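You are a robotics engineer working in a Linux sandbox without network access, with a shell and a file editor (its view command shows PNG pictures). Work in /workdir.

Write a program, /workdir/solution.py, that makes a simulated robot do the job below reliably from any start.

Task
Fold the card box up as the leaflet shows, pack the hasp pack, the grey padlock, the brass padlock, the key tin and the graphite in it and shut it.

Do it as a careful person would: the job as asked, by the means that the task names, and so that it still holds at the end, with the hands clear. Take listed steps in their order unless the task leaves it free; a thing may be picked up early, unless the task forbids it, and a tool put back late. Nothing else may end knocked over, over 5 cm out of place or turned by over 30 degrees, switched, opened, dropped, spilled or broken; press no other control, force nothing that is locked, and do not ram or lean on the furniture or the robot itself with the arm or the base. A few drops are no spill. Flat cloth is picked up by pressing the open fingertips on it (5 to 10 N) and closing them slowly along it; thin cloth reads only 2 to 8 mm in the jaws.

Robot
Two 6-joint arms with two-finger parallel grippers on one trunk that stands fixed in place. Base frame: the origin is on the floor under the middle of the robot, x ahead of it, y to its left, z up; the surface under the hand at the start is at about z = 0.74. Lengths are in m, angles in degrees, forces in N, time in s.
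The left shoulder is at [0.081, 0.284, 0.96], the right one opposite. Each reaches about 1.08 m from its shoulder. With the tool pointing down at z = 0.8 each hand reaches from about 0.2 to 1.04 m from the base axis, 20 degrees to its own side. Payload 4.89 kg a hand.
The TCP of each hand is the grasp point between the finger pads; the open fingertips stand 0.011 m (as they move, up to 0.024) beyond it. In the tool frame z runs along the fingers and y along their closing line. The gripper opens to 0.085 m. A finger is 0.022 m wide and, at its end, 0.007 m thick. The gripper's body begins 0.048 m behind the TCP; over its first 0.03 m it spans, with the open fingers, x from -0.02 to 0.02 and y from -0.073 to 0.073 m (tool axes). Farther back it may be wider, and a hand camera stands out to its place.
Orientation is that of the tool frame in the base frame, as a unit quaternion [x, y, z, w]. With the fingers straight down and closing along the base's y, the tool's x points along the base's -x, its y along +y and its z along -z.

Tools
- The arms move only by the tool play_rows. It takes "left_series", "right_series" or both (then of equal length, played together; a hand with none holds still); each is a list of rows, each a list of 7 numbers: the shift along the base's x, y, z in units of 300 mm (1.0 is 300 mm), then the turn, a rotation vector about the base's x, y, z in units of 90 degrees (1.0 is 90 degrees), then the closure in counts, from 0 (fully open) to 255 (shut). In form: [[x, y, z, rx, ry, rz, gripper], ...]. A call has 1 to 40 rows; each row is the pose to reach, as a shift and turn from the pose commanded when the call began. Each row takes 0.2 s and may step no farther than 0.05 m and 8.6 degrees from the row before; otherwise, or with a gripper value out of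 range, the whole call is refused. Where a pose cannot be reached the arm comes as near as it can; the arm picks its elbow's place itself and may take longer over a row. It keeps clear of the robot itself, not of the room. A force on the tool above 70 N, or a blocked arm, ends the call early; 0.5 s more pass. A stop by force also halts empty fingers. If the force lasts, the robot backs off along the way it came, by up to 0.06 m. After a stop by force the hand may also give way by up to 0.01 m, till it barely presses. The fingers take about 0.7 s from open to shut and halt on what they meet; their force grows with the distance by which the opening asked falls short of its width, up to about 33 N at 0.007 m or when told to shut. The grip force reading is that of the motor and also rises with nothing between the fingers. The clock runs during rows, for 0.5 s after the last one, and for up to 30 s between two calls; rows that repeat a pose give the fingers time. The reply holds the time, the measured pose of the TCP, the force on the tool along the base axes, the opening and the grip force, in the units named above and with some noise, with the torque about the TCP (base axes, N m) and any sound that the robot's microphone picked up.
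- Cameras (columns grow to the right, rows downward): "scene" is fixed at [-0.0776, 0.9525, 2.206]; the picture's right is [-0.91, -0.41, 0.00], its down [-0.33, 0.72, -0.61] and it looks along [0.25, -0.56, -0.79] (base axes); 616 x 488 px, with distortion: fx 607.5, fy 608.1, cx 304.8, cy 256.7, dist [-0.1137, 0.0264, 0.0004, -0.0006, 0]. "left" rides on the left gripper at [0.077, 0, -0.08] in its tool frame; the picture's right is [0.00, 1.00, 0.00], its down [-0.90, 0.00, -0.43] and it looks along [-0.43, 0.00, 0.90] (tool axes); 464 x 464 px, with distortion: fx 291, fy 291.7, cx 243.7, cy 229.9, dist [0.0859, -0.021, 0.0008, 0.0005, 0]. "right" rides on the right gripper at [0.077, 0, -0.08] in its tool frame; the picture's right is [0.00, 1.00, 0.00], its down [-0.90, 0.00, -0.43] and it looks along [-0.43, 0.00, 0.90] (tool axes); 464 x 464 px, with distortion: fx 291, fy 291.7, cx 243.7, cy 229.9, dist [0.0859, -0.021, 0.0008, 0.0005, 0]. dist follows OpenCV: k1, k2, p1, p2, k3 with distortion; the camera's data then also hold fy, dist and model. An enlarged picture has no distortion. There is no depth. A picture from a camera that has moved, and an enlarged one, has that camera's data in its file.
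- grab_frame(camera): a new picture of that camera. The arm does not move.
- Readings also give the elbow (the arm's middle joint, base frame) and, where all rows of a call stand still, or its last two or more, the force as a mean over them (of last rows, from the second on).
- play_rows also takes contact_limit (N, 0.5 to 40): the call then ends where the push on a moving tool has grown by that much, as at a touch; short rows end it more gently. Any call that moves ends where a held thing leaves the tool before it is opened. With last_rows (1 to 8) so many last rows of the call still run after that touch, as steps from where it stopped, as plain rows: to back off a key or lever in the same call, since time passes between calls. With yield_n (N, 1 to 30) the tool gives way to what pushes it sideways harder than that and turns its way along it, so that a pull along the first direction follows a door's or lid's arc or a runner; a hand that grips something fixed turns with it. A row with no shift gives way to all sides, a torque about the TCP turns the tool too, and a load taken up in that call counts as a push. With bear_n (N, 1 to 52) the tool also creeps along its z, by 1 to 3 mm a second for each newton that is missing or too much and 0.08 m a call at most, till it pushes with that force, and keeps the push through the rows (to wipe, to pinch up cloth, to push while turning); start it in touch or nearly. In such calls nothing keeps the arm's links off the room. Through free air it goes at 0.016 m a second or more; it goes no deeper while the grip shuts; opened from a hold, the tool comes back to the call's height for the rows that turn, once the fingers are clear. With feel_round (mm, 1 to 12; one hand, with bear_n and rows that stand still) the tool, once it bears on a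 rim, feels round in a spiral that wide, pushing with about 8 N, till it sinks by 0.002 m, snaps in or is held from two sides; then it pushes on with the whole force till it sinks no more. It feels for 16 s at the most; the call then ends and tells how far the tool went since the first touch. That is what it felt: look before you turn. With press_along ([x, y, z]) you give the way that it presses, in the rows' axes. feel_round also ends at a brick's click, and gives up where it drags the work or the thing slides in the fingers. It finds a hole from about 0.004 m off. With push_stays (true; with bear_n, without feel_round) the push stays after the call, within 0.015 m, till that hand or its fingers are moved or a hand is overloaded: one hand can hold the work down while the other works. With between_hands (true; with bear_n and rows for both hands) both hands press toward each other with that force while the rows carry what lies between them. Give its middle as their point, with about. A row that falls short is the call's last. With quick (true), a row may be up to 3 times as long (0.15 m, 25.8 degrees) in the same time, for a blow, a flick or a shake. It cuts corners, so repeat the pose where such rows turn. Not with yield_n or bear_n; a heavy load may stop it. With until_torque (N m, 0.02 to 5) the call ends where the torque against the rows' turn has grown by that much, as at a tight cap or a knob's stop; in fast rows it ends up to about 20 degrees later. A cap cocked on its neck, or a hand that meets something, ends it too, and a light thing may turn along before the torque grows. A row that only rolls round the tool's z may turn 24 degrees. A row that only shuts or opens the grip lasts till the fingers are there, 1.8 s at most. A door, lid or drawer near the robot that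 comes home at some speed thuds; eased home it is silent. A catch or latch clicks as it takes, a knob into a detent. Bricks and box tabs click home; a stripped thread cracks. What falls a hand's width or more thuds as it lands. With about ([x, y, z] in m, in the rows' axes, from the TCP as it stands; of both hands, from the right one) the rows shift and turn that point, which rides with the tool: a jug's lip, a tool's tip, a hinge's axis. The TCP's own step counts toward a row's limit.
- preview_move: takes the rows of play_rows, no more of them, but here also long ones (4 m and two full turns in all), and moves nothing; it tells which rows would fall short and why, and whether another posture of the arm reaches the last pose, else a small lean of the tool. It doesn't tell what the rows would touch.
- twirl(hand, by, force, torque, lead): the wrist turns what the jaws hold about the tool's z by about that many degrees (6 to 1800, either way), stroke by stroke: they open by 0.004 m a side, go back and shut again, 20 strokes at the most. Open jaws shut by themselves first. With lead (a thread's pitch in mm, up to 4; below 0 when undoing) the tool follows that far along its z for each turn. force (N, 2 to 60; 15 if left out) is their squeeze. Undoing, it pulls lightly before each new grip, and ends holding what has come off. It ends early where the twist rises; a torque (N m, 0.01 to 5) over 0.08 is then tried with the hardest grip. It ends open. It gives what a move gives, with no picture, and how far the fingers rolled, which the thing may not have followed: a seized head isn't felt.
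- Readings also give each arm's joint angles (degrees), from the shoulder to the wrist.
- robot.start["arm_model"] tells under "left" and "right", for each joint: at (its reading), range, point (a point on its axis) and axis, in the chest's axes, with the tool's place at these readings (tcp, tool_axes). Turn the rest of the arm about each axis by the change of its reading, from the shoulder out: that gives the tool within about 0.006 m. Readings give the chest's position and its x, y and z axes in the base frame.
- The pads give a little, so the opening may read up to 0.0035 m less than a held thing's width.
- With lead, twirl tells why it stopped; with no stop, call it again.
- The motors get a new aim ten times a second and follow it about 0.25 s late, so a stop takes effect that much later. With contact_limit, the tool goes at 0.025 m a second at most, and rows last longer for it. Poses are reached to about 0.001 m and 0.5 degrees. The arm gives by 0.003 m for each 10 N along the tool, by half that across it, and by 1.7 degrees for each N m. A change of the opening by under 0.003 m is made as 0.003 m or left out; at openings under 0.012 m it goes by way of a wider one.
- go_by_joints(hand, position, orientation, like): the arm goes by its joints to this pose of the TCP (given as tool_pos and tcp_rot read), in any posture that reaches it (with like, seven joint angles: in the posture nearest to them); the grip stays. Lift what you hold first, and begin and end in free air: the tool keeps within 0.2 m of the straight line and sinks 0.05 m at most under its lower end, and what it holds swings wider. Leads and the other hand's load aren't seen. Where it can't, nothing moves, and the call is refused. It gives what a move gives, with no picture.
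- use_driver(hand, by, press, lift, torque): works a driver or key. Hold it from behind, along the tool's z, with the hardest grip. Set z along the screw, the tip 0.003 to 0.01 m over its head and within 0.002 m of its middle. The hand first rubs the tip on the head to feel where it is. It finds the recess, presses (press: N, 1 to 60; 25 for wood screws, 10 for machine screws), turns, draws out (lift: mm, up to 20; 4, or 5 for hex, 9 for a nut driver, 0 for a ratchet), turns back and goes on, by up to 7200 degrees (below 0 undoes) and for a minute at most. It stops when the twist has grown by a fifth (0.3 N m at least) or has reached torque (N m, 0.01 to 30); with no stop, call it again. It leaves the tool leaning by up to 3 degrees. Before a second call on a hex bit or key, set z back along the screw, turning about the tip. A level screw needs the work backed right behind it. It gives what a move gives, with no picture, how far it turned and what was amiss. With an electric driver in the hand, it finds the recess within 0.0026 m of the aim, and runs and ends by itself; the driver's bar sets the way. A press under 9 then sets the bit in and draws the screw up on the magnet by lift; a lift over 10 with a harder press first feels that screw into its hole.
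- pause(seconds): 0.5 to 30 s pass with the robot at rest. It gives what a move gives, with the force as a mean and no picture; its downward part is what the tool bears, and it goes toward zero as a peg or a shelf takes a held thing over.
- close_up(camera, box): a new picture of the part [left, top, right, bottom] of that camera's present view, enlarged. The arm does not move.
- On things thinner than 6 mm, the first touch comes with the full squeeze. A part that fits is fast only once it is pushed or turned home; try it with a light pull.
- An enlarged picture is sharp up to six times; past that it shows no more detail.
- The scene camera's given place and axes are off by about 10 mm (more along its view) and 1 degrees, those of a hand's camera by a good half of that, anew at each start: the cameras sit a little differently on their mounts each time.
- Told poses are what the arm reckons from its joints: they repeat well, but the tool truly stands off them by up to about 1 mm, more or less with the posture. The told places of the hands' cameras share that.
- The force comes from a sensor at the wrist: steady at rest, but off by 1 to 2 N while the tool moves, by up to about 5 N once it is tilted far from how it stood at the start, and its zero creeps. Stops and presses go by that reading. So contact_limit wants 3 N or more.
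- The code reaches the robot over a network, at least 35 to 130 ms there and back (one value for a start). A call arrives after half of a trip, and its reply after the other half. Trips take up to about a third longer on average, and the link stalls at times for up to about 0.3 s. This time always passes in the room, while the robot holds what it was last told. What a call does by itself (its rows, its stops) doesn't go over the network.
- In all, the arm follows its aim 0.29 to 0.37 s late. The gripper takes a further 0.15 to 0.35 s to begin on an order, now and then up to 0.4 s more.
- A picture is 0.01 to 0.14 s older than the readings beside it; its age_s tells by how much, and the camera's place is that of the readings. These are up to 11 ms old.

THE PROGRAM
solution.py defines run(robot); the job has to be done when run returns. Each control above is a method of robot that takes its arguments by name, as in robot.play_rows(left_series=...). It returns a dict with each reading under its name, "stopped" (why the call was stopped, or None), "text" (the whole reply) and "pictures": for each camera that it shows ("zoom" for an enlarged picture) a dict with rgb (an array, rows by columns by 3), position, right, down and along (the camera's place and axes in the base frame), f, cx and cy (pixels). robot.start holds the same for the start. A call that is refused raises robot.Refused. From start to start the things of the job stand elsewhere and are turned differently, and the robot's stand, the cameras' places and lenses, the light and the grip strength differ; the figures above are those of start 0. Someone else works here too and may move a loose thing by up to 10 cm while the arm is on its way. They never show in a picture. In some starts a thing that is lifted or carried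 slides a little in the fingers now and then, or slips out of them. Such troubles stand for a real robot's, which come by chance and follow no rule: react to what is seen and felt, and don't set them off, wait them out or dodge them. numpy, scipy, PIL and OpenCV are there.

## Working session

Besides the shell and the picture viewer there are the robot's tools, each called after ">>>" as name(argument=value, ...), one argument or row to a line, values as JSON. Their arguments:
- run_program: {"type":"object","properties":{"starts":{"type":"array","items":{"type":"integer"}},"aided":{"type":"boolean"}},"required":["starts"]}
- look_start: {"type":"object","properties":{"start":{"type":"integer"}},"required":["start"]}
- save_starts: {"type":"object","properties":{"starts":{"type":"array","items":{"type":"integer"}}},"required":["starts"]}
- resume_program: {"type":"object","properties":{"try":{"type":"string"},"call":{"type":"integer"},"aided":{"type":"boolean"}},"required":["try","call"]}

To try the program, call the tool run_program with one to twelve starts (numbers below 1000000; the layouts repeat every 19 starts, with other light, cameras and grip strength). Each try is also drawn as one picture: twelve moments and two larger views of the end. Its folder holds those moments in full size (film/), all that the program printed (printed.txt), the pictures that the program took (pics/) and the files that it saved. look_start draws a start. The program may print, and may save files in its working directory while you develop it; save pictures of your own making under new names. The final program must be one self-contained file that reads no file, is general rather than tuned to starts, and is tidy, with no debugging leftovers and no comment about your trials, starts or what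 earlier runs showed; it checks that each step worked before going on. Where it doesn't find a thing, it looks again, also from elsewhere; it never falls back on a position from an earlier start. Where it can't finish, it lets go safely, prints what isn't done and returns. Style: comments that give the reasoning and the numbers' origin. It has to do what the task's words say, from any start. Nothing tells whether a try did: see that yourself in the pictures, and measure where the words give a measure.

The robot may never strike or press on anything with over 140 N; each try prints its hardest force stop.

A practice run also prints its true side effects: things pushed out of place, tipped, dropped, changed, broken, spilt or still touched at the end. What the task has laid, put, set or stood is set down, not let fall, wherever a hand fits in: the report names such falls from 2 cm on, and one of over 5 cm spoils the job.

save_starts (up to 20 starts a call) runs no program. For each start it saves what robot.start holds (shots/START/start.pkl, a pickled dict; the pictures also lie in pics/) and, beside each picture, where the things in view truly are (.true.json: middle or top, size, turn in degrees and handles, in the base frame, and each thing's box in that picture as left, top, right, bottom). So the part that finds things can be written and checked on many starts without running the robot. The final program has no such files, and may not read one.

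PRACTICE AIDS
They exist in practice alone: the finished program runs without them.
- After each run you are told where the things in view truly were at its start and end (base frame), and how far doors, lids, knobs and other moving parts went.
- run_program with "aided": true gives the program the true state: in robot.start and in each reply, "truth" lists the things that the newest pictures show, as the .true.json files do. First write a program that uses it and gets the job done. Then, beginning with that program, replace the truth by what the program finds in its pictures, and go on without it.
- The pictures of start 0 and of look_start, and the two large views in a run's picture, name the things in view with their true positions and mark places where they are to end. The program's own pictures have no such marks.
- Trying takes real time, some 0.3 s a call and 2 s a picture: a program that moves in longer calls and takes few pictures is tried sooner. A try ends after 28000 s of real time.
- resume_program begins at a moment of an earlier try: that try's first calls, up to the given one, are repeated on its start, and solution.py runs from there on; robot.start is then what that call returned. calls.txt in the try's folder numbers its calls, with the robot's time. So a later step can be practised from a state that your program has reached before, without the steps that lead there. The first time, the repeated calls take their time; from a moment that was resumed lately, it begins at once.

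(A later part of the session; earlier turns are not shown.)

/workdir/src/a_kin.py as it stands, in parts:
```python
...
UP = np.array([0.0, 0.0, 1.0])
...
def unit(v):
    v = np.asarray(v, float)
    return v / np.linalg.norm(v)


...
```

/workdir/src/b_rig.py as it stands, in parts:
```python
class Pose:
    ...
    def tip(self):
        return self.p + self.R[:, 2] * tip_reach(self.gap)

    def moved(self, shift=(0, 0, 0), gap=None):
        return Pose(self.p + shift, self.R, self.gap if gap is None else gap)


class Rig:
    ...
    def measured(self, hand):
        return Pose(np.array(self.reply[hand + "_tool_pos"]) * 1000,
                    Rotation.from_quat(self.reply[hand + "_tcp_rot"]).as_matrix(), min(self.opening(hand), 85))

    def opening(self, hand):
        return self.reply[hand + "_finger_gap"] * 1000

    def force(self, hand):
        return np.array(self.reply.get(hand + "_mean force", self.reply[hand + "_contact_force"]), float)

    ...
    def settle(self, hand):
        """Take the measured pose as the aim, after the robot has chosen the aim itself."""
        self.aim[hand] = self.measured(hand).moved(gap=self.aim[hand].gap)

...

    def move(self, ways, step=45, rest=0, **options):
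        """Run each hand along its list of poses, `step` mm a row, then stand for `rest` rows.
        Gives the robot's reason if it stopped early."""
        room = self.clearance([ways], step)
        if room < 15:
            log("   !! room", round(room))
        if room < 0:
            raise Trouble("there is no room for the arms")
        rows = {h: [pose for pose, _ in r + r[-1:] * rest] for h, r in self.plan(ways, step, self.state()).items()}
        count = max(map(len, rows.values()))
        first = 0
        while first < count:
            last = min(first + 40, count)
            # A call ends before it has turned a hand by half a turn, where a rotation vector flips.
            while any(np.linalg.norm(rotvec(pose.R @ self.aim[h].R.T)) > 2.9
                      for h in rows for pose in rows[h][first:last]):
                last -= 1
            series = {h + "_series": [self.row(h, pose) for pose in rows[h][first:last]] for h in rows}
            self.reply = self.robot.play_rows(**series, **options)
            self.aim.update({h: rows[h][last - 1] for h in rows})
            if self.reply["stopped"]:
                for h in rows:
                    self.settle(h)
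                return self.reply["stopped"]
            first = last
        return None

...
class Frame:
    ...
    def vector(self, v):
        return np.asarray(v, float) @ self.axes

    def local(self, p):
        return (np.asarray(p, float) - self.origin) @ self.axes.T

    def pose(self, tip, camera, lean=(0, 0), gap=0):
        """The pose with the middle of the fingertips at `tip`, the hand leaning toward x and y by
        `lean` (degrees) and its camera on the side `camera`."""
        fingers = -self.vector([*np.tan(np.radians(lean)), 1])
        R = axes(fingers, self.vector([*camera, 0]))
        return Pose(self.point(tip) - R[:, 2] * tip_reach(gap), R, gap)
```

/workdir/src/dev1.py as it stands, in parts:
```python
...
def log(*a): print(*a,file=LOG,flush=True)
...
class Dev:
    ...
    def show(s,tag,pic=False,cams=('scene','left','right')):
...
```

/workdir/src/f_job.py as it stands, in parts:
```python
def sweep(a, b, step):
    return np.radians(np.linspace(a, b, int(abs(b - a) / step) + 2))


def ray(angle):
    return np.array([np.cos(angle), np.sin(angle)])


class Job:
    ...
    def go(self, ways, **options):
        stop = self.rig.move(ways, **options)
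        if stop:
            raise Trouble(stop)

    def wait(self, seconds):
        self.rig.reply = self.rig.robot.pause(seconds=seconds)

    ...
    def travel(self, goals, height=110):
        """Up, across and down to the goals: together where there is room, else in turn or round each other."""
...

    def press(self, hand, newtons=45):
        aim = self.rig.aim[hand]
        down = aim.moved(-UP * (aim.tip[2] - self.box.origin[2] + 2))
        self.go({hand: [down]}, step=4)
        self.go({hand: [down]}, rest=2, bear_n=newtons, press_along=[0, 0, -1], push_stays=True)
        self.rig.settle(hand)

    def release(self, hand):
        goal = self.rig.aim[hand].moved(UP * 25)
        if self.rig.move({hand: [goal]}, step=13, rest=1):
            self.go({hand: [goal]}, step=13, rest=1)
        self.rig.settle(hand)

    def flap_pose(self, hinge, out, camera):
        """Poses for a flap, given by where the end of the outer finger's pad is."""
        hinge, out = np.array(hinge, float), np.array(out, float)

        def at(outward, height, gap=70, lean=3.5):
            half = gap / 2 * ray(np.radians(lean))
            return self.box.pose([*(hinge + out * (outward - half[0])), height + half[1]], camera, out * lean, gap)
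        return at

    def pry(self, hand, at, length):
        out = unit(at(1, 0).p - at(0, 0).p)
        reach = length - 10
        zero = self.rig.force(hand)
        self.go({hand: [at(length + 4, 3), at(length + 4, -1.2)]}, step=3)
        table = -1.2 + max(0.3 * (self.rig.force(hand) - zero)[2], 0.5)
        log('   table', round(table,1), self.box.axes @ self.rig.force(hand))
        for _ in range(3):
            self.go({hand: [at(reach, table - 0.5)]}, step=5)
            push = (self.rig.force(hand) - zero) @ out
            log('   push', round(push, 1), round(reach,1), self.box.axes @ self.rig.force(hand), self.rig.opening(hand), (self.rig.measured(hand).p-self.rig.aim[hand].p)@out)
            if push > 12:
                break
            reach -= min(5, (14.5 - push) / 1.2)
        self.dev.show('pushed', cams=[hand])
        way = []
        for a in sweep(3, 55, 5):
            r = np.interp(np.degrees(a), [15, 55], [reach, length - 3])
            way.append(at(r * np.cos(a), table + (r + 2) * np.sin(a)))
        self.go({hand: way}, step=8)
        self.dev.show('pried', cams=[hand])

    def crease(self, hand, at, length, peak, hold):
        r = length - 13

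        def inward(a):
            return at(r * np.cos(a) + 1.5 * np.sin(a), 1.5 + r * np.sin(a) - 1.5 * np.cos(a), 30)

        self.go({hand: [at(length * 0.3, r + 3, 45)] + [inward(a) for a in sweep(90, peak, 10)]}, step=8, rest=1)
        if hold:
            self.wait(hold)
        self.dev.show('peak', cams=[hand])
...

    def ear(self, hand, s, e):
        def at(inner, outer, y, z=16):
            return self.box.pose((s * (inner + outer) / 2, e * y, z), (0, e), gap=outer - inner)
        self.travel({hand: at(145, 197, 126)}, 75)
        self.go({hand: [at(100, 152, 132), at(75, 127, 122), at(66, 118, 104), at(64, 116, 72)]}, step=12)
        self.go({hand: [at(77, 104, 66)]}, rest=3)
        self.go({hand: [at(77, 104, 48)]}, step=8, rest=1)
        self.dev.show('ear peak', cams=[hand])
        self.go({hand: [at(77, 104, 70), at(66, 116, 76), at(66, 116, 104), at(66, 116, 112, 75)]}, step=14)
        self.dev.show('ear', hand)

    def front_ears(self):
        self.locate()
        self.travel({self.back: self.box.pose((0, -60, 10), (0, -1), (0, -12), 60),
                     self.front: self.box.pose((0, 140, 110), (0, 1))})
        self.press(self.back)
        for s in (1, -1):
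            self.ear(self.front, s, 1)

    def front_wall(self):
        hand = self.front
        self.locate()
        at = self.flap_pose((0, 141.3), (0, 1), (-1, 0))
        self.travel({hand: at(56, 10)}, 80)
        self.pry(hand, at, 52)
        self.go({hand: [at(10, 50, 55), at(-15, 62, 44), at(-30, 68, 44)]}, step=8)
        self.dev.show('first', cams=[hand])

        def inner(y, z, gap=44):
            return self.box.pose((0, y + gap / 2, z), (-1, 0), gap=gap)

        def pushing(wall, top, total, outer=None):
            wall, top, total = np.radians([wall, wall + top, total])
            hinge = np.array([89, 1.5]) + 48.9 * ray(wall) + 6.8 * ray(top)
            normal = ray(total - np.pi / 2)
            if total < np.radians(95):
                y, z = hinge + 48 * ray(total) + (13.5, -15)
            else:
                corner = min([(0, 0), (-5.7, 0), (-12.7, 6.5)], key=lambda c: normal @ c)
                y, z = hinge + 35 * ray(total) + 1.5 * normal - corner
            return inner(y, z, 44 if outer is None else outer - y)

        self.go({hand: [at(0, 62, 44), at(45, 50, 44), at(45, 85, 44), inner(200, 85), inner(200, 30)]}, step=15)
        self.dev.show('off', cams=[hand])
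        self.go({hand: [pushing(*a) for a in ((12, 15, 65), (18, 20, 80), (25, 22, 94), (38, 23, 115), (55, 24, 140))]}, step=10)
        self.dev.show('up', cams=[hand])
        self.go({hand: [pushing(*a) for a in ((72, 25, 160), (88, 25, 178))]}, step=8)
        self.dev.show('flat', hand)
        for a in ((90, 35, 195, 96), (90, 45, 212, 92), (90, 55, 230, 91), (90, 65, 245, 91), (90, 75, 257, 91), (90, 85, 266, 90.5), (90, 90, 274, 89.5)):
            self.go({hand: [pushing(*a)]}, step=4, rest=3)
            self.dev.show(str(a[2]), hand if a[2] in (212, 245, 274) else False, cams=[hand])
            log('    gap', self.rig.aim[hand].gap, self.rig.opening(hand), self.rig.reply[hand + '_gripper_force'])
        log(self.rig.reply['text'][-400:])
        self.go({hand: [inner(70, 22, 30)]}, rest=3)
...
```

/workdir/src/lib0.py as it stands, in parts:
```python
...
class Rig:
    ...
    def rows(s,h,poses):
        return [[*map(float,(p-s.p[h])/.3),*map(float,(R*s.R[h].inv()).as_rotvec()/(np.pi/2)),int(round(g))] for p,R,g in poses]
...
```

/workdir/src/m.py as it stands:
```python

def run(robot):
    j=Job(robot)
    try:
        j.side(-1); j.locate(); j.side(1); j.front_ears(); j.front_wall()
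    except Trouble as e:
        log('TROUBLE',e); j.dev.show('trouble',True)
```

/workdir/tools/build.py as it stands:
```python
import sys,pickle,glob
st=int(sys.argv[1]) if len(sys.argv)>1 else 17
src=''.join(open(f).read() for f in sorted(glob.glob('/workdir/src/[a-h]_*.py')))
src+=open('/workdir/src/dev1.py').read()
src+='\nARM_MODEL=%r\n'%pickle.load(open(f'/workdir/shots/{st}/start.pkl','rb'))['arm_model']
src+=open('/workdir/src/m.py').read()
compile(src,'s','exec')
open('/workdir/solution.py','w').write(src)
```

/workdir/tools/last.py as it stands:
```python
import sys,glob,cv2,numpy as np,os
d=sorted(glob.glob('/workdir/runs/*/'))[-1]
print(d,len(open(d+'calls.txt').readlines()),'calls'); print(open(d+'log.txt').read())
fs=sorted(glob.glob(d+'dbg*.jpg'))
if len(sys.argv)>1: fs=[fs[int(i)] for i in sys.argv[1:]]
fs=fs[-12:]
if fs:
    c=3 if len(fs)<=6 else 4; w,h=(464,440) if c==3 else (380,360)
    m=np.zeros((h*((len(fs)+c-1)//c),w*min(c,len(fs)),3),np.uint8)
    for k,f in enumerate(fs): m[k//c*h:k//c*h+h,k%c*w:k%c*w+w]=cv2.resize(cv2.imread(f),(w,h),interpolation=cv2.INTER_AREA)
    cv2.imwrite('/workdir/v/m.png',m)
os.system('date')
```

View /workdir/v/m.png

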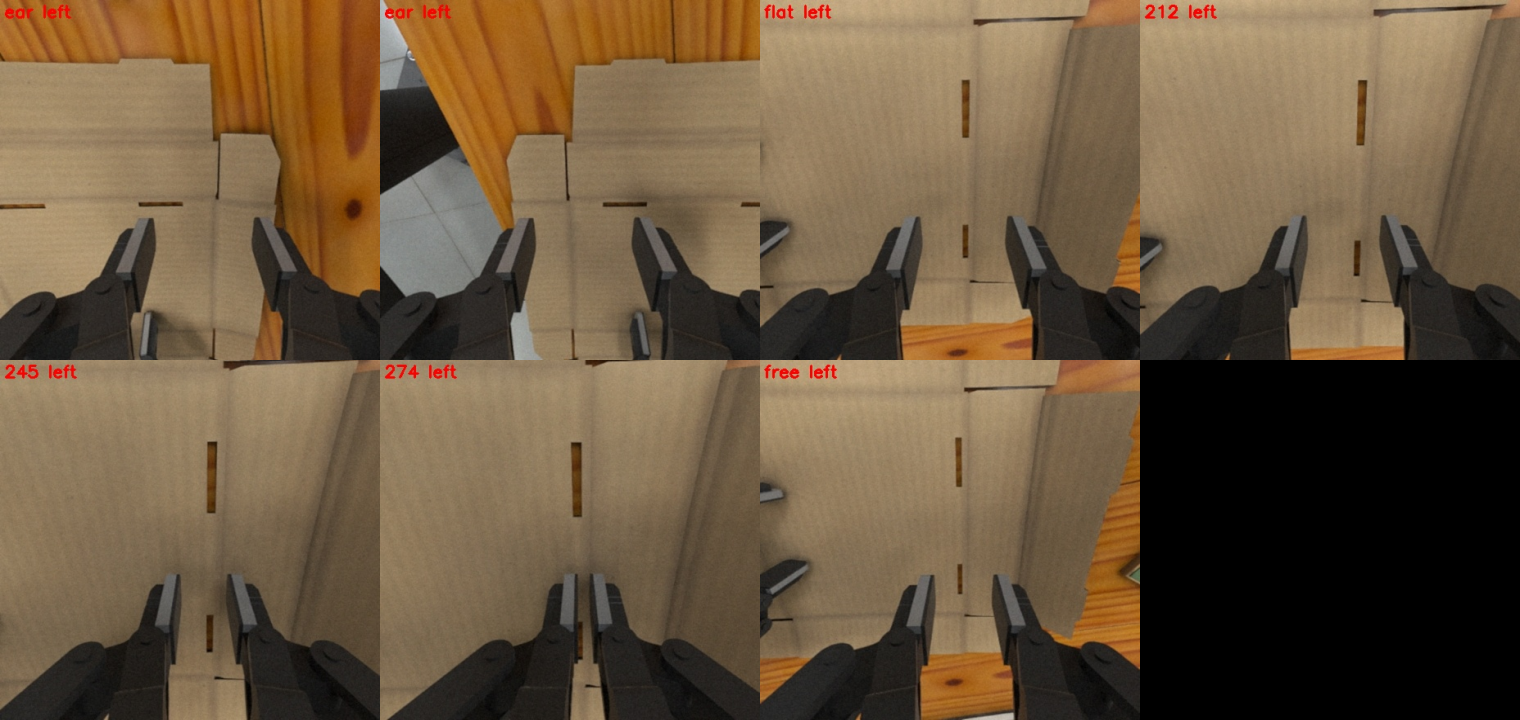

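```bash
cd /workdir
python3 - <<'E'
s=open('/workdir/src/f_job.py').read()
a=s.index('    def press'); b=s.index('    def release')
s=s[:a]+'''    def press(self, hand, against=None, newtons=45):
        aim = self.rig.aim[hand]
        down = aim.moved(-UP * (aim.tip[2] - self.box.origin[2] + 2))
        self.go({hand: [down]}, step=4)
        hold = dict(bear_n=newtons, press_along=[0, 0, -1], push_stays=True)
        self.go({hand: [down]}, rest=2, **hold)
        self.rig.settle(hand)
        side = self.rig.force(hand) * (1, 1, 0)
        want = np.zeros(3) if against is None else -7 * self.box.vector([*against, 0])
        self.go({hand: [self.rig.aim[hand].moved((side - want) / 3)]}, rest=1, **hold)
        log('   hold', self.box.axes @ side, self.box.axes @ self.rig.force(hand))
        self.rig.settle(hand)

'''+s[b:]
a=s.index('    def flap_pose'); b=s.index('    def ear(')
s=s[:a]+'''    def flap_pose(self, hinge, out, camera):
        def at(outward, height, gap=0):
            return self.box.pose([*(np.array(hinge) + np.array(out) * outward), height], camera, gap=gap)
        return at

    def pry(self, hand, at, length, angle=80):
        out = unit(at(1, 0).p - at(0, 0).p)
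        reach = length - 8
        zero = self.rig.force(hand)
        self.go({hand: [at(length + 9, 3), at(length + 9, -1.5)]}, step=3)
        table = -1.5 + max(0.3 * (self.rig.force(hand) - zero)[2], 0.5)
        log('   table', round(table,1), self.box.axes @ self.rig.force(hand))
        for _ in range(3):
            self.go({hand: [at(5.7 + reach, table - 0.5)]}, step=4)
            push = (self.rig.force(hand) - zero) @ out
            edge = (self.rig.measured(hand).p - at(5.7, 0).p) @ out
            log('   push', round(push, 1), round(reach,1), self.box.axes @ self.rig.force(hand), 'edge', round(edge,1))
            if push > 12.5:
                break
            reach -= min(4, (15 - push) / 1.7)
        slid = edge + 1.5 - length
        way = []
        for a in sweep(3, angle, 6):
            short = np.interp(np.degrees(a), [15, 50], [length + slid - reach, 3])
            sink = np.interp(np.degrees(a), [10, 50], [0, 5])
            way.append(at(5.7 + slid + (length - short) * np.cos(a) + 1.5 * np.sin(a), table + (length - 1) * np.sin(a) - sink))
        self.go({hand: way}, step=8)
        self.dev.show('pried', cams=[hand])
        return slid

    def crease(self, hand, at, length, slid, peak, hold):
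        r = length - 13

        def inward(a):
            gap = np.interp(np.degrees(a), [50, 90], [50, 24])
            if a <= np.pi / 2:
                return at(slid + length * np.cos(a) + 1.5 * np.sin(a) - gap / 2, length * np.sin(a) - 13, gap)
            return at(slid + r * np.cos(a) + 1.5 * np.sin(a) - gap / 2, 1.5 + r * np.sin(a) - 1.5 * np.cos(a), gap)

        self.go({hand: [at(length * 0.6, length - 4), at(length * 0.8, length + 4), at(length - 25, length + 4, 50)]}, step=12, rest=2)
        self.dev.show('off', cams=[hand])
        self.go({hand: [inward(a) for a in sweep(25, peak, 10)]}, step=12, rest=1)
        if hold:
            self.wait(hold)
        self.dev.show('peak', cams=[hand])
        self.go({hand: [inward(a) for a in sweep(peak, 95, 15)] + [at(8, r, 40), at(8, length + 12, 40)]}, step=12)

    def side(self, s):
        worker, holder = (self.front, self.back)[::s]
        at = self.flap_pose((s * 101.3, s * (25 if s > 0 else 60)), (s, 0), (0, s))
        self.travel({holder: self.box.pose((-s * 45, -s * (45 if s > 0 else 10), 10), (0, -s), (0, -s * 15), 50), worker: at(58.5, 10)})
        self.press(holder, (s, 0))
        slid = self.pry(worker, at, 49.5)
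        self.crease(worker, at, 49.5, slid, 156, 10)
        self.release(holder)
        self.dev.show('side')

'''+s[b:]
a=s.index('        at = self.flap_pose((0, 141.3)'); b=s.index('        def inner(y')
s=s[:a]+'''        at = self.flap_pose((0, 141.3), (0, 1), (-1, 0))
        self.travel({hand: at(61, 10)}, 80)
        self.pry(hand, at, 52, 85)

'''+s[b:]
a=s.index("        self.go({hand: [at(0, 62, 44)"); b=s.index("        self.dev.show('up', cams")
s=s[:a]+'''        self.go({hand: [at(35, 52), at(55, 50), at(66, 16)]}, step=12)
        self.dev.show('off', cams=[hand])
        self.go({hand: [pushing(*a) for a in ((0, 10, 40), (3, 15, 60), (10, 20, 78), (20, 22, 94), (35, 23, 115), (55, 24, 140))]}, step=10)
'''+s[b:]
s=s.replace("return inner(y, z, 44 if outer is None else outer - y)","return inner(y, z, np.interp(np.degrees(total), [80, 140], [0, 44]) if outer is None else outer - y)")
s=s.replace("self.press(self.back)","self.press(self.back, (0, 1))")
open('/workdir/src/f_job.py','w').write(s)
E
python3 tools/build.py 17
```

```text
(no output)
```

>>> run_program(
  starts=[17],
  aided=true,
)

```text
start 17: the program ran to its end; ended at 146 s after 112 calls; force stops 0; side effects: kit box is still touched; picture: runs/022_start17/film.png
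truly, at the start (base frame, m): card box middle [0.435, -0.168, 0.741], turned 166.0 degrees; hasp pack middle [0.537, 0.242, 0.76], turned -45.0 degrees; card box inside top [0.434, -0.17, 0.743], turned 166.0 degrees; grey padlock middle [0.533, 0.126, 0.76], turned -45.0 degrees; brass padlock middle [0.469, 0.186, 0.759], turned -45.0 degrees; key tin middle [0.634, 0.193, 0.76], turned -45.0 degrees; graphite middle [0.592, 0.286, 0.76], turned -45.0 degrees; box leaflet middle [0.832, -0.185, 0.873], turned -89.0 degrees; card box left front ear middle [0.585, -0.088, 0.741], turned to -0.0 degrees (shut 90.0, open 0.0); card box left side middle [0.557, -0.199, 0.741], turned to 0.0 degrees (shut 90.0, open 0.0); card box left back ear middle [0.529, -0.309, 0.741], turned to 0.0 degrees (shut 90.0, open 0.0); shed set board middle [0.556, 0.207, 0.745], turned -45.0 degrees; card box front wall middle [0.463, -0.058, 0.741], turned to -0.0 degrees (shut 90.0, open 0.0); card box wall top middle [0.469, -0.031, 0.741], turned to -0.0 degrees (shut 90.0, open 0.0); card box inner wall middle [0.476, -0.004, 0.741], turned to -0.0 degrees (shut 90.0, open 0.0); card box back wall middle [0.407, -0.279, 0.741], turned to -0.0 degrees (shut 90.0, open 0.0)
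truly, at the end (base frame, m): card box middle [0.436, -0.165, 0.741], turned 167.0 degrees; hasp pack middle [0.537, 0.242, 0.76], turned -45.0 degrees; card box inside top [0.436, -0.167, 0.743], turned 167.0 degrees; key tin middle [0.634, 0.193, 0.76], turned -45.0 degrees; graphite middle [0.592, 0.286, 0.76], turned -45.0 degrees; card box inner wall middle [0.46, -0.063, 0.802], turned to 51.3 degrees (shut 90.0, open 0.0); card box back wall middle [0.411, -0.276, 0.741], turned to 0.0 degrees (shut 90.0, open 0.0); card box wall top middle [0.464, -0.047, 0.782], turned to 35.7 degrees (shut 90.0, open 0.0); card box front wall middle [0.46, -0.062, 0.76], turned to 49.0 degrees (shut 90.0, open 0.0); card box right front ear middle [0.385, -0.062, 0.767], turned to 84.9 degrees (shut 90.0, open 0.0); card box left front ear middle [0.529, -0.095, 0.768], turned to 83.8 degrees (shut 90.0, open 0.0); card box right back ear middle [0.305, -0.25, 0.766], turned to -13.1 degrees (shut 90.0, open 0.0); card box right side middle [0.336, -0.142, 0.766], turned to 87.4 degrees (shut 90.0, open 0.0); card box left back ear middle [0.516, -0.299, 0.766], turned to -10.2 degrees (shut 90.0, open 0.0); card box left side middle [0.537, -0.188, 0.766], turned to 86.1 degrees (shut 90.0, open 0.0); card box lid middle [0.386, -0.381, 0.742], turned to -0.0 degrees (shut 90.0, open 0.0)
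truly, parts that move: card box left front ear turns from 90 (shut) to 0 (open) degrees: -0 at the start, -23.8 to 155.3 on the way, 83.8 at the end; card box left side turns from 90 (shut) to 0 (open) degrees: 0 at the start, 0 to 144.7 on the way, 86.1 at the end; card box left back ear turns from 90 (shut) to 0 (open) degrees: 0 at the start, -23.8 to 0.1 on the way, -10.2 at the end; card box front wall turns from 90 (shut) to 0 (open) degrees: -0 at the start, -0 to 91.5 on the way, 49 at the end; card box wall top turns from 90 (shut) to 0 (open) degrees: -0 at the start, -0 to 64.7 on the way, 35.7 at the end; card box inner wall turns from 90 (shut) to 0 (open) degrees: -0 at the start, -0 to 93 on the way, 51.3 at the end; card box back wall turns from 90 (shut) to 0 (open) degrees: -0 at the start, -0 to -0 on the way, 0 at the end; card box right back ear turns from 90 (shut) to 0 (open) degrees: 0 at the start, -27.9 to 0.1 on the way, -13.1 at the end
```

```bash
cd /workdir; python3 tools/last.py
```

```text
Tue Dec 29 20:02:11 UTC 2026
/workdir/runs/022_start17/ 112 calls
   hold [-4.9  4.6  0. ] [-3.  -0.1 43.8]
   table -1.0 [0.5 0.6 0.2]
   push 14.2 41.5 [-14.   -1.4   0.5] edge 46.7
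[15s] pried FL [-1.3  1.3 44.3] FR [-5.3  0.6  5.1] at[ 1.2 -0.4  1. ] tilt0 rs=77 
[18s] off FL [-1.5  1.6 44.3] FR [ 0.5  0.3 -0.5] at[ 1.2 -0.4  1. ] tilt0 rs=37 
[33s] peak FL [-0.9  1.2 43.7] FR [-4.8 -1.  10.9] at[ 1.2 -0.4  1. ] tilt0 rbe=-28 rs=147 
[39s] side FL [ 0.2 -0.6  0. ] FR [-0.3  0.2 -0.6] at[-1.  0.  2.] tilt0 rbe=-13 rs=87 rfe=-13 
   hold [-3.1  1.3  0. ] [-5.   0.2 43.9]
   table -0.9 [0.4 0.6 2.6]
   push 17.2 41.5 [17.5 -0.7  0.8] edge 46.9
[53s] pried FL [6.4 4.  8.3] FR [-4.9 -0.7 42.8] at[-0.6  0.7  1. ] tilt0 ls=75 
[55s] off FL [ 0.6 -0.1 -0. ] FR [-4.8 -0.6 43.4] at[-0.6  0.7  1. ] tilt0 ls=36 
[70s] peak FL [6.  1.2 8.7] FR [-4.8 -0.6 43.3] at[-0.6  0.7  1. ] tilt0 ls=145 lfe=-24 lbe=-24 
[76s] side FL [0.3 0.1 0. ] FR [-0.3 -0.2 -0.2] at[-0.6  0.7  2. ] tilt0 ls=86 lfe=-10 lbe=-10 
   hold [-3.  1.  0.] [-3.2 -7.4 45. ]
[93s] ear peak FL [0.6 0.2 0. ] FR [-2.6 -5.4 44.8] at[0.9 0.6 1. ] tilt0 lfe=155 ls=88 
[96s] ear FL [ 0.5 -0.1 -0.5] FR [-2.4 -4.4 44.7] at[0.6 1.6 1. ] tilt0 lfe=83 ls=86 
[105s] ear peak FL [ 0.9  0.2 -0.2] FR [-2.4 -3.4 44.3] at[0.6 1.6 1. ] tilt0 rfe=155 
[108s] ear FL [-0.2 -0.1  0.4] FR [-2.4 -3.3 44.5] at[0.6 1.6 1. ] tilt0 rfe=83 
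   table -0.8 [-0.2 -0.   2.9]
   push 15.4 44 [ 0.4 14.7  4.4] edge 49.1
[119s] pried FL [0.6 3.2 3.5] FR [-1.9 -4.1 43.8] at[-0.2 -0.3  1. ] tilt0 iw=68 wt=20 
[121s] off FL [ 0.5 -0.9  0.5] FR [-2.4 -3.1 44.6] at[-0.2 -0.3  1. ] tilt0 iw=32 wt=7 
[125s] up FL [0.3 2.5 0.7] FR [-2.3 -3.2 43.9] at[ 0.8 -0.   1. ] tilt0 iw=66 wt=20 fw=50 rfe=84 rs=86 
[127s] flat FL [0.8 1.3 3.5] FR [-2.5 -3.4 44.2] at[ 0.8 -0.   1. ] tilt0 iw=70 fw=72 rfe=87 lfe=87 rs=85 
[129s] 195 FL [-2.9  2.9 17.5] FR [-2.1 -3.4 43.5] at[ 0.8 -0.   1. ] tilt0 iw=76 wt=24 fw=88 rfe=89 lfe=89 
    gap 45.095952254958284 46.4 3.0
[132s] 212 FL [-5.7  9.7 26.7] FR [-1.9 -3.9 43.1] at[ 0.8 -0.   1. ] tilt0 wt=30 iw=75 fw=92 rfe=105 lfe=103 
    gap 38.284888373893246 42.0 10.5
[135s] 230 FL [-5.2  1.5 26.4] FR [-1.9 -3.6 43.1] at[ 0.8 -0.   1. ] tilt0 wt=58 iw=79 fw=86 lfe=89 rfe=89 rs=88 
    gap 31.216866904872482 34.0 0.9
[137s] 245 FL [ -2.4 -10.7  15.4] FR [-2.  -2.8 43.5] at[ 0.8 -0.   1. ] tilt0 iw=86 
    gap 24.313993793328663 29.6 10.4
[139s] 257 FL [ -2.6 -17.9  21.7] FR [-1.9 -1.7 43.3] at[ 0.8 -0.   1. ] tilt0 wt=60 iw=84 
    gap 17.9031376179788 29.6 25.6
[140s] 266 FL [ -3.  -21.5  25.4] FR [-1.7 -0.7 43.2] at[ 0.8 -0.   1. ] tilt0 wt=62 iw=82 
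    gap 12.211946603458003 29.6 25.9
[142s] 274 FL [ -1.2 -28.3  24.6] FR [-1.6  1.  43.2] at[0.6 0.9 1. ] tilt0 wt=63 iw=81 rs=89 
    gap 6.354869494345351 29.6 25.8
 43.2]
right_still pressing with: 45
right_moment: [-0.34, 0.11, 0.03]
right_finger_gap: 0.0636
right_gripper_force: 17.9
right_joint angles: [2.0, 18.0, 0.0, 144.4, 166.6, 78.7, -74.5]
right_elbow: [0.191, -0.4092, 1.364]
left joints allow a turn about the tool's z of: [200.0, -140.0]
chest position: [-0.001, 0.0, 0.96]
chest axes: [[1.0, 0.0, 0.0012], [0.0, 1.0, 0.0001], [-0.0012, -0.0001, 1.0]]
TROUBLE stopped in row 3 (left hand): the held thing left the tool; the commanded pose is now the measured one
[146s] trouble FL [ 0.3 -0.  -0.2] FR [-2.6  1.1 44. ] at[0.6 0.9 1. ] tilt0 iw=52 wt=36 fw=49 rfe=85 lfe=84 rs=87 stopped in row 3 (left hand): the held thing left the tool; the commanded pose is now the 
```

View /workdir/v/m.png

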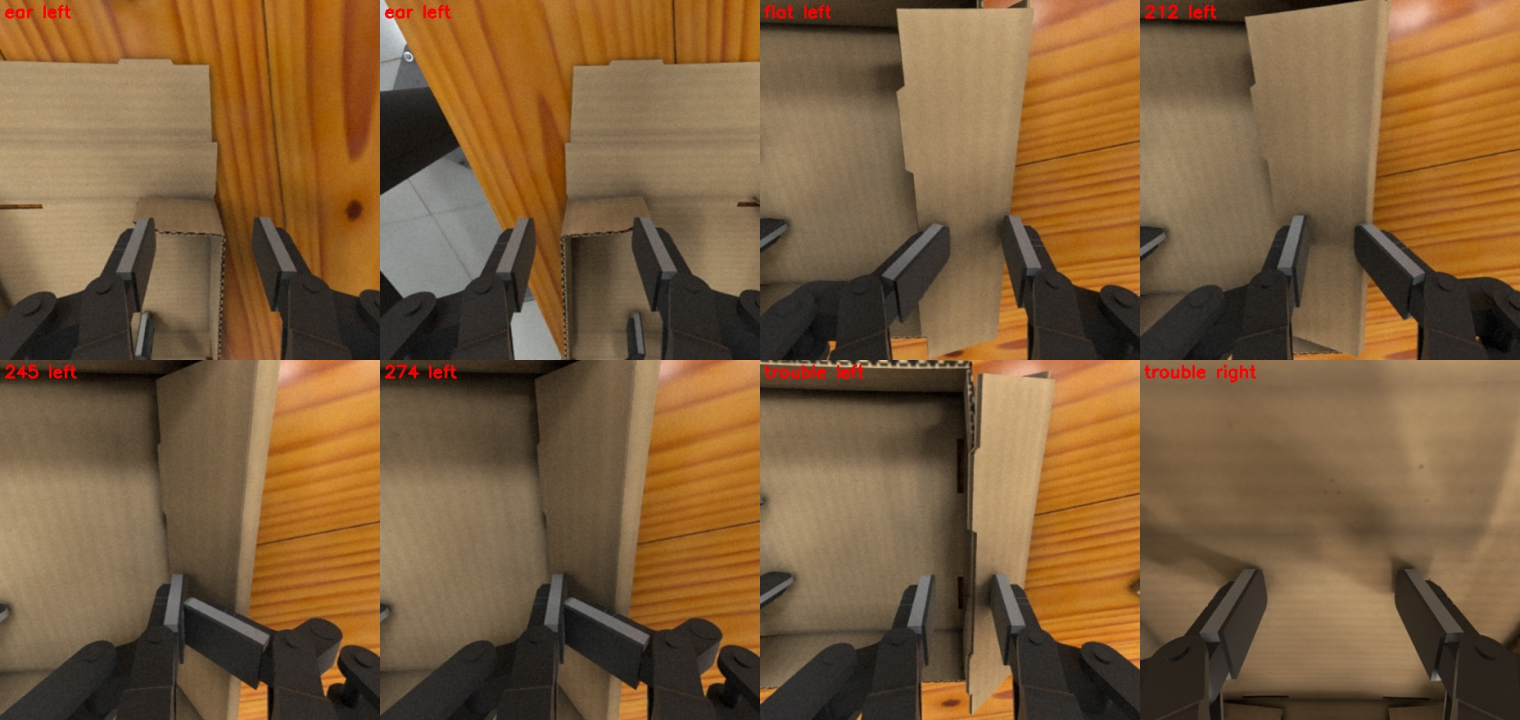

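```bash
cd /workdir
python3 - <<'E'
s=open('/workdir/src/f_job.py').read()
a=s.index('        def inner(y')
s=s[:a]+'''        self.go({hand: [at(35, 52), at(55, 50), at(66, 16)]}, step=12)
        self.dev.show('off', cams=[hand])
        self.roll()

    def roll(self):
        hand = self.front

        def jaws(inner, outer):
            (y, z), across = np.add(inner, outer) / 2, np.subtract(outer, inner)
            lean = -np.degrees(np.arctan2(across[1], across[0]))
            return self.box.pose((0, y, z), (-1, 0), (0, lean), np.linalg.norm(across))

        def touch(wall, top, total):
            wall, top, total = np.radians([wall, wall + top, total])
            hinge = np.array([89, 1.5]) + 48.9 * ray(wall) + 6.8 * ray(top)
            normal = ray(total - np.pi / 2)
            if total < np.radians(95):
                return hinge + 48 * ray(total) + (13.5, -15)
            corner = min([(0, 0), (-5.7, 0), (-12.7, 6.5)], key=lambda c: normal @ c)
            return hinge + 35 * ray(total) + 1.5 * normal - corner

        def backing(wall, height):
            return 89 + (height - 1.5) / np.tan(np.radians(wall)) + 2, height

        way = [touch(*a) for a in ((0, 10, 40), (3, 15, 60), (10, 20, 78), (20, 22, 94), (35, 23, 115), (55, 24, 140), (70, 22, 162))]
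        self.go({hand: [jaws(p, p) for p in way]}, step=10)
        self.dev.show('up', cams=[hand])
        tip = way[-1] - (4, 0)
        self.go({hand: [jaws(tip, (130, 62)), jaws(tip, (122, 40)), jaws(tip, backing(72, 38))]}, step=5, rest=2)
        self.dev.show('open', hand)
        for a in ((90, 25, 182, 36), (90, 35, 197, 32), (90, 50, 215, 28), (90, 60, 232, 24), (90, 70, 247, 20), (90, 80, 260, 17), (90, 90, 272, 16)):
            self.go({hand: [jaws(touch(*a[:3]), backing(90, a[3]))]}, step=4, rest=3)
            self.dev.show(str(a[2]), hand if a[2] in (182, 215, 247, 272) else False, cams=[hand])
            log('    gap', self.rig.aim[hand].gap, self.rig.opening(hand), self.rig.reply[hand + '_gripper_force'])
        self.go({hand: [self.rig.aim[hand].moved(gap=0)]}, rest=3)
        self.dev.show('pinch', hand)
        log(self.rig.opening(hand), {k: v for k, v in self.rig.reply.items() if not k.startswith(('left', 'right', 'chest', 'text', 'truth', 'pic'))})
        self.go({hand: [self.rig.aim[hand].moved(-UP * 6)]}, step=2, rest=2)
        self.dev.show('pull down', hand)
        log(self.rig.opening(hand), {k: v for k, v in self.rig.reply.items() if not k.startswith(('left', 'right', 'chest', 'text', 'truth', 'pic'))})
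        self.go({hand: [self.rig.aim[hand].moved(gap=30)]}, rest=3)
        self.go({hand: [jaws((70, 90), (100, 90))]}, step=20)
        self.dev.show('free', hand)
'''
open('/workdir/src/f_job.py','w').write(s)
s=open('/workdir/src/b_rig.py').read()
s=s.replace('''            if self.reply["stopped"]:
                for h in rows:
                    self.settle(h)
                return self.reply["stopped"]
''','''            stop = self.reply["stopped"]
            if stop:
                for h in rows:
                    self.settle(h)
                if carrying or "left the tool" not in stop:
                    return stop
                # Card that springs out of the fingers is no loss: go on with the row that was cut short.
                last = first + int(re.search(r"row (\\d+)", stop).group(1)) - 1
                for h in rows:
                    rows[h].insert(last, rows[h][max(last - 1, 0)])
                count += 1
''').replace("def move(self, ways, step=45, rest=0, **options):","def move(self, ways, step=45, rest=0, carrying=False, **options):")
open('/workdir/src/b_rig.py','w').write(s)
s=open('/workdir/src/a_kin.py').read()
open('/workdir/src/a_kin.py','w').write("import re\n\n"+s)
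E
cat > src/m.py <<'E'

def run(robot):
    j=Job(robot)
    try:
        j.roll()
    except Trouble as e:
        log('TROUBLE',e); j.dev.show('trouble',True)
E
python3 tools/build.py 17; sed -n 75,90p runs/022_start17/calls.txt | cut -c1-150
```

```text
75 112.2 s play_rows
76 113.9 s play_rows
77 115.2 s play_rows
78 118.9 s play_rows
79 119.0 s grab_frame
80 121.3 s play_rows
81 121.4 s grab_frame
82 124.7 s play_rows
83 124.8 s grab_frame
84 126.7 s play_rows
85 126.8 s grab_frame
86 126.9 s grab_frame
87 127.1 s grab_frame
88 127.2 s grab_frame
89 129.3 s play_rows
90 129.4 s grab_frame
```

>>> resume_program(
  try="022_start17",
  call=81,
  aided=true,
)

```text
start 17: the program ran to its end; ended at 155 s after 45 calls; force stops 0; side effects: kit box is still touched; picture: runs/023_start17/film.png
truly, at the start (base frame, m): card box middle [0.435, -0.168, 0.741], turned 166.0 degrees; hasp pack middle [0.537, 0.242, 0.76], turned -45.0 degrees; card box inside top [0.434, -0.17, 0.743], turned 166.0 degrees; grey padlock middle [0.533, 0.126, 0.76], turned -45.0 degrees; brass padlock middle [0.469, 0.186, 0.759], turned -45.0 degrees; key tin middle [0.634, 0.193, 0.76], turned -45.0 degrees; graphite middle [0.592, 0.286, 0.76], turned -45.0 degrees; box leaflet middle [0.832, -0.185, 0.873], turned -89.0 degrees; card box left front ear middle [0.585, -0.088, 0.741], turned to -0.0 degrees (shut 90.0, open 0.0); card box left side middle [0.557, -0.199, 0.741], turned to 0.0 degrees (shut 90.0, open 0.0); card box left back ear middle [0.529, -0.309, 0.741], turned to 0.0 degrees (shut 90.0, open 0.0); shed set board middle [0.556, 0.207, 0.745], turned -45.0 degrees; card box front wall middle [0.463, -0.058, 0.741], turned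 to -0.0 degrees (shut 90.0, open 0.0); card box wall top middle [0.469, -0.031, 0.741], turned to -0.0 degrees (shut 90.0, open 0.0); card box inner wall middle [0.476, -0.004, 0.741], turned to -0.0 degrees (shut 90.0, open 0.0); card box back wall middle [0.407, -0.279, 0.741], turned to -0.0 degrees (shut 90.0, open 0.0)
truly, at the end (base frame, m): card box middle [0.436, -0.166, 0.741], turned 167.0 degrees; hasp pack middle [0.537, 0.242, 0.76], turned -45.0 degrees; card box inside top [0.436, -0.168, 0.743], turned 167.0 degrees; key tin middle [0.634, 0.193, 0.76], turned -45.0 degrees; graphite middle [0.592, 0.286, 0.76], turned -45.0 degrees; card box back wall middle [0.41, -0.277, 0.741], turned to 0.0 degrees (shut 90.0, open 0.0); card box inner wall middle [0.458, -0.071, 0.797], turned to 71.8 degrees (shut 90.0, open 0.0); card box wall top middle [0.463, -0.05, 0.784], turned to 31.5 degrees (shut 90.0, open 0.0); card box front wall middle [0.46, -0.064, 0.761], turned to 52.2 degrees (shut 90.0, open 0.0); card box right front ear middle [0.384, -0.064, 0.767], turned to 85.4 degrees (shut 90.0, open 0.0); card box left front ear middle [0.528, -0.096, 0.768], turned to 84.3 degrees (shut 90.0, open 0.0); card box right back ear middle [0.305, -0.251, 0.766], turned to -13.1 degrees (shut 90.0, open 0.0); card box right side middle [0.336, -0.143, 0.766], turned to 87.4 degrees (shut 90.0, open 0.0); card box left back ear middle [0.516, -0.3, 0.766], turned to -10.2 degrees (shut 90.0, open 0.0); card box left side middle [0.537, -0.189, 0.766], turned to 86.1 degrees (shut 90.0, open 0.0); card box lid middle [0.386, -0.383, 0.742], turned to -0.0 degrees (shut 90.0, open 0.0)
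truly, parts that move: card box left front ear turns from 90 (shut) to 0 (open) degrees: -0 at the start, -23.8 to 155.3 on the way, 84.3 at the end; card box left side turns from 90 (shut) to 0 (open) degrees: 0 at the start, 0 to 144.7 on the way, 86.1 at the end; card box left back ear turns from 90 (shut) to 0 (open) degrees: 0 at the start, -23.8 to 0.1 on the way, -10.2 at the end; card box front wall turns from 90 (shut) to 0 (open) degrees: -0 at the start, -0 to 90.6 on the way, 52.2 at the end; card box wall top turns from 90 (shut) to 0 (open) degrees: -0 at the start, -0 to 57.9 on the way, 31.5 at the end; card box inner wall turns from 90 (shut) to 0 (open) degrees: -0 at the start, -0 to 124.1 on the way, 71.8 at the end; card box back wall turns from 90 (shut) to 0 (open) degrees: -0 at the start, -0 to -0 on the way, 0 at the end; card box right back ear turns from 90 (shut) to 0 (open) degrees: 0 at the start, -27.9 to 0.1 on the way, -13.1 at the end
```

```bash
cd /workdir; python3 tools/last.py
```

```text
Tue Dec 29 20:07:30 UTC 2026
/workdir/runs/023_start17/ 126 calls
[126s] up FL [0.4 1.7 3.8] FR [-2.1 -3.3 44.2] at[0.4 0.1 1. ] tilt0 iw=66 wt=20 fw=72 rfe=87 lfe=87 rs=85 lbe=-10 ls=84 
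[129s] open FL [-0.8  0.2  3. ] FR [-2.4 -3.6 44. ] at[0.4 0.1 1. ] tilt0 wt=19 iw=62 fw=77 lfe=88 rbe=-13 
[132s] 182 FL [-1.7  2.1  3.9] FR [-2.1 -3.3 43.8] at[0.4 0.1 1. ] tilt0 wt=22 iw=68 fw=91 rfe=91 lfe=91 
    gap 45.019128753430145 44.699999999999996 1.1
[134s] 197 FL [0.2 0.9 3.8] FR [-2.2 -3.4 43.9] at[0.4 0.1 1. ] tilt0 iw=82 
    gap 42.6025784641723 42.0 0.9
[136s] 215 FL [ 0.4 -0.6  3.6] FR [-2.1 -3.  43.8] at[0.4 0.1 1. ] tilt0 iw=98 
    gap 37.58470285354383 39.300000000000004 0.7
[138s] 232 FL [-1.1  0.3  6.5] FR [-2.1 -2.9 43.7] at[0.4 0.1 1. ] tilt0 wt=21 iw=114 
    gap 30.780041307478093 30.900000000000002 1.7
[141s] 247 FL [-2.2 -0.8  9.2] FR [-2.  -2.9 43.5] at[0.4 0.1 1. ] tilt0 wt=27 iw=120 fw=90 rfe=90 lfe=90 rs=86 ls=86 
    gap 23.471773322508415 25.6 7.5
[143s] 260 FL [-2.5 -1.7 10.6] FR [-2.  -2.8 43.5] at[0.4 0.1 1. ] tilt0 wt=37 iw=124 rs=87 ls=87 
    gap 16.255870673590078 18.5 9.2
[145s] 272 FL [-0.5 -0.3  7.2] FR [-2.1 -2.9 43.6] at[0.4 0.1 1. ] tilt0 wt=54 iw=122 fw=91 rs=88 ls=88 
    gap 9.099510335335776 12.0 11.5
[147s] pinch FL [0.6 2.9 4.3] FR [-2.1 -2.9 43.7] at[0.4 0.1 1. ] tilt0 wt=57 
9.700000000000001 {'stopped': None, 'clock': 147.2}
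[149s] pull down FL [-5.5  6.9 19.5] FR [-1.6 -3.1 43. ] at[0.4 0.1 1. ] tilt0 wt=58 iw=121 
9.700000000000001 {'stopped': None, 'clock': 149.3}
[155s] free FL [ 0.3 -0.9 -0.4] FR [-1.4 -2.9 43.2] at[0.4 0.1 1. ] tilt0 iw=72 wt=32 fw=52 ls=86 rfe=85 lfe=84 
```

View /workdir/v/m.png

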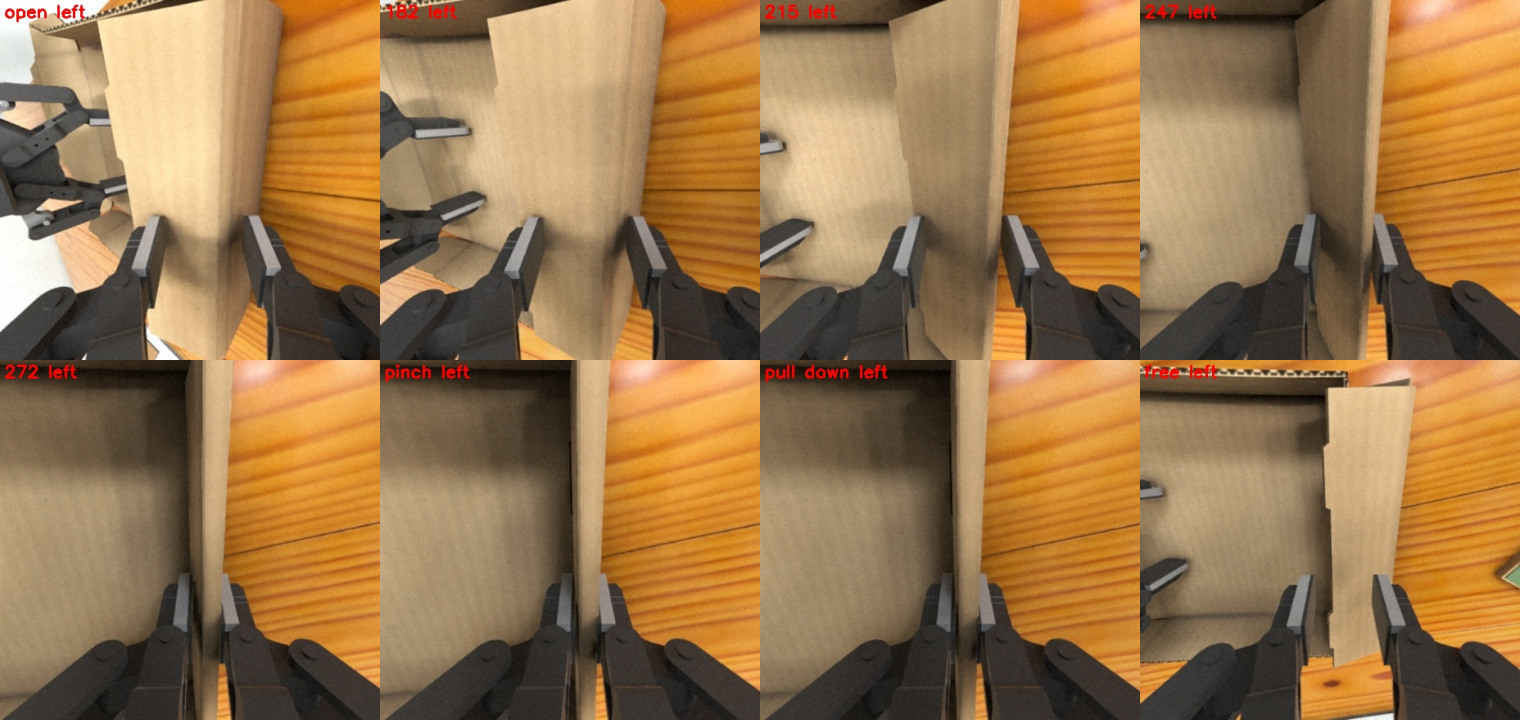

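```bash
cd /workdir
python3 - <<'E'
s=open('/workdir/src/f_job.py').read()
a=s.index('        for a in ((90, 25, 182, 36)')
s=s[:a]+'''        way = [jaws(touch(*a[:3]), backing(90, a[3])) for a in
               ((90, 22, 182, 36), (90, 22, 197, 32), (90, 22, 215, 28), (90, 25, 232, 24), (90, 32, 247, 20), (90, 45, 260, 17))]
        self.go({hand: way + [jaws((79.5, 16), (90.5, 16))]}, step=3, rest=3)
        self.dev.show('rolled', hand)
        log('    gap', self.rig.aim[hand].gap, self.rig.opening(hand), self.rig.reply[hand + '_gripper_force'])
        self.release(self.back)
        top = lambda z: self.box.pose((60, 84, z), (0, -1), (14, -22))
        self.travel({self.back: top(66)}, 75)
        self.dev.show('over', self.back)
        for z in (54, 50, 47, 44, 41):
            self.go({self.back: [top(z)]}, step=3, rest=1)
            log(z, self.box.local(self.rig.measured(self.back).tip), self.rig.opening(hand), {k: v for k, v in self.rig.reply.items() if not k.startswith(('left', 'right', 'chest', 'text', 'truth', 'pic'))})
            self.dev.show('press', cams=[hand])
        self.go({hand: [self.rig.aim[hand].moved(gap=30)]}, rest=3)
        self.dev.show('opened', cams=[hand])
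        self.go({hand: [jaws((70, 90), (100, 90))], self.back: [top(90)]}, step=10)
        self.dev.show('free', True)
'''
s=s.replace("return self.box.pose((0, y, z), (-1, 0), (0, lean), np.linalg.norm(across))","return self.box.pose((-45, y, z), (-1, 0), (0, lean), np.linalg.norm(across))")
s=s.replace("        way = [touch(*a) for a in ((0, 10, 40)","        self.go({hand: [jaws((207, 16), (207, 16))]})\n        way = [touch(*a) for a in ((0, 10, 40)")
open('/workdir/src/f_job.py','w').write(s)
E
python3 tools/build.py 17
```

```text
(no output)
```

>>> resume_program(
  try="022_start17",
  call=81,
  aided=true,
)

```text
start 17: the program ran to its end; ended at 154 s after 40 calls; force stops 0; side effects: none; picture: runs/024_start17/film.png
truly, at the start (base frame, m): card box middle [0.435, -0.168, 0.741], turned 166.0 degrees; hasp pack middle [0.537, 0.242, 0.76], turned -45.0 degrees; card box inside top [0.434, -0.17, 0.743], turned 166.0 degrees; grey padlock middle [0.533, 0.126, 0.76], turned -45.0 degrees; brass padlock middle [0.469, 0.186, 0.759], turned -45.0 degrees; key tin middle [0.634, 0.193, 0.76], turned -45.0 degrees; graphite middle [0.592, 0.286, 0.76], turned -45.0 degrees; box leaflet middle [0.832, -0.185, 0.873], turned -89.0 degrees; card box left front ear middle [0.585, -0.088, 0.741], turned to -0.0 degrees (shut 90.0, open 0.0); card box left side middle [0.557, -0.199, 0.741], turned to 0.0 degrees (shut 90.0, open 0.0); card box left back ear middle [0.529, -0.309, 0.741], turned to 0.0 degrees (shut 90.0, open 0.0); shed set board middle [0.556, 0.207, 0.745], turned -45.0 degrees; card box front wall middle [0.463, -0.058, 0.741], turned to -0.0 degrees (shut 90.0, open 0.0); card box wall top middle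 [0.469, -0.031, 0.741], turned to -0.0 degrees (shut 90.0, open 0.0); card box inner wall middle [0.476, -0.004, 0.741], turned to -0.0 degrees (shut 90.0, open 0.0); card box back wall middle [0.407, -0.279, 0.741], turned to -0.0 degrees (shut 90.0, open 0.0)
truly, at the end (base frame, m): card box middle [0.435, -0.167, 0.742], turned 167.0 degrees; hasp pack middle [0.537, 0.242, 0.76], turned -45.0 degrees; card box inside top [0.435, -0.168, 0.743], turned 167.0 degrees; grey padlock middle [0.533, 0.126, 0.76], turned -45.0 degrees; brass padlock middle [0.469, 0.186, 0.759], turned -45.0 degrees; key tin middle [0.634, 0.193, 0.76], turned -45.0 degrees; graphite middle [0.592, 0.286, 0.76], turned -45.0 degrees; card box inner wall middle [0.457, -0.073, 0.794], turned to 71.6 degrees (shut 90.0, open 0.0); card box left front ear middle [0.527, -0.097, 0.768], turned to 84.3 degrees (shut 90.0, open 0.0); card box wall top middle [0.462, -0.051, 0.784], turned to 38.7 degrees (shut 90.0, open 0.0); card box right front ear middle [0.383, -0.065, 0.767], turned to 85.3 degrees (shut 90.0, open 0.0); card box front wall middle [0.458, -0.065, 0.761], turned to 52.0 degrees (shut 90.0, open 0.0); card box left side middle [0.536, -0.19, 0.766], turned to 86.1 degrees (shut 90.0, open 0.0); card box right side middle [0.335, -0.144, 0.766], turned to 87.4 degrees (shut 90.0, open 0.0); card box left back ear middle [0.515, -0.301, 0.766], turned to -10.2 degrees (shut 90.0, open 0.0); card box right back ear middle [0.304, -0.252, 0.766], turned to -13.1 degrees (shut 90.0, open 0.0)
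truly, parts that move: card box left front ear turns from 90 (shut) to 0 (open) degrees: -0 at the start, -0 to 89.9 on the way, 84.3 at the end; card box left side turns from 90 (shut) to 0 (open) degrees: 0 at the start, 0 to 88.3 on the way, 86.1 at the end; card box left back ear turns from 90 (shut) to 0 (open) degrees: 0 at the start, -10.2 to 0 on the way, -10.2 at the end; card box front wall turns from 90 (shut) to 0 (open) degrees: -0 at the start, -0 to 90.5 on the way, 52 at the end; card box wall top turns from 90 (shut) to 0 (open) degrees: -0 at the start, -0 to 70 on the way, 38.7 at the end; card box inner wall turns from 90 (shut) to 0 (open) degrees: -0 at the start, -0 to 122.2 on the way, 71.6 at the end; card box back wall turns from 90 (shut) to 0 (open) degrees: -0 at the start, -0.2 to -0 on the way, -0 at the end; card box right side turns from 90 (shut) to 0 (open) degrees: 86.7 at the start, 84.7 to 88.3 on the way, 87.4 at the end
```

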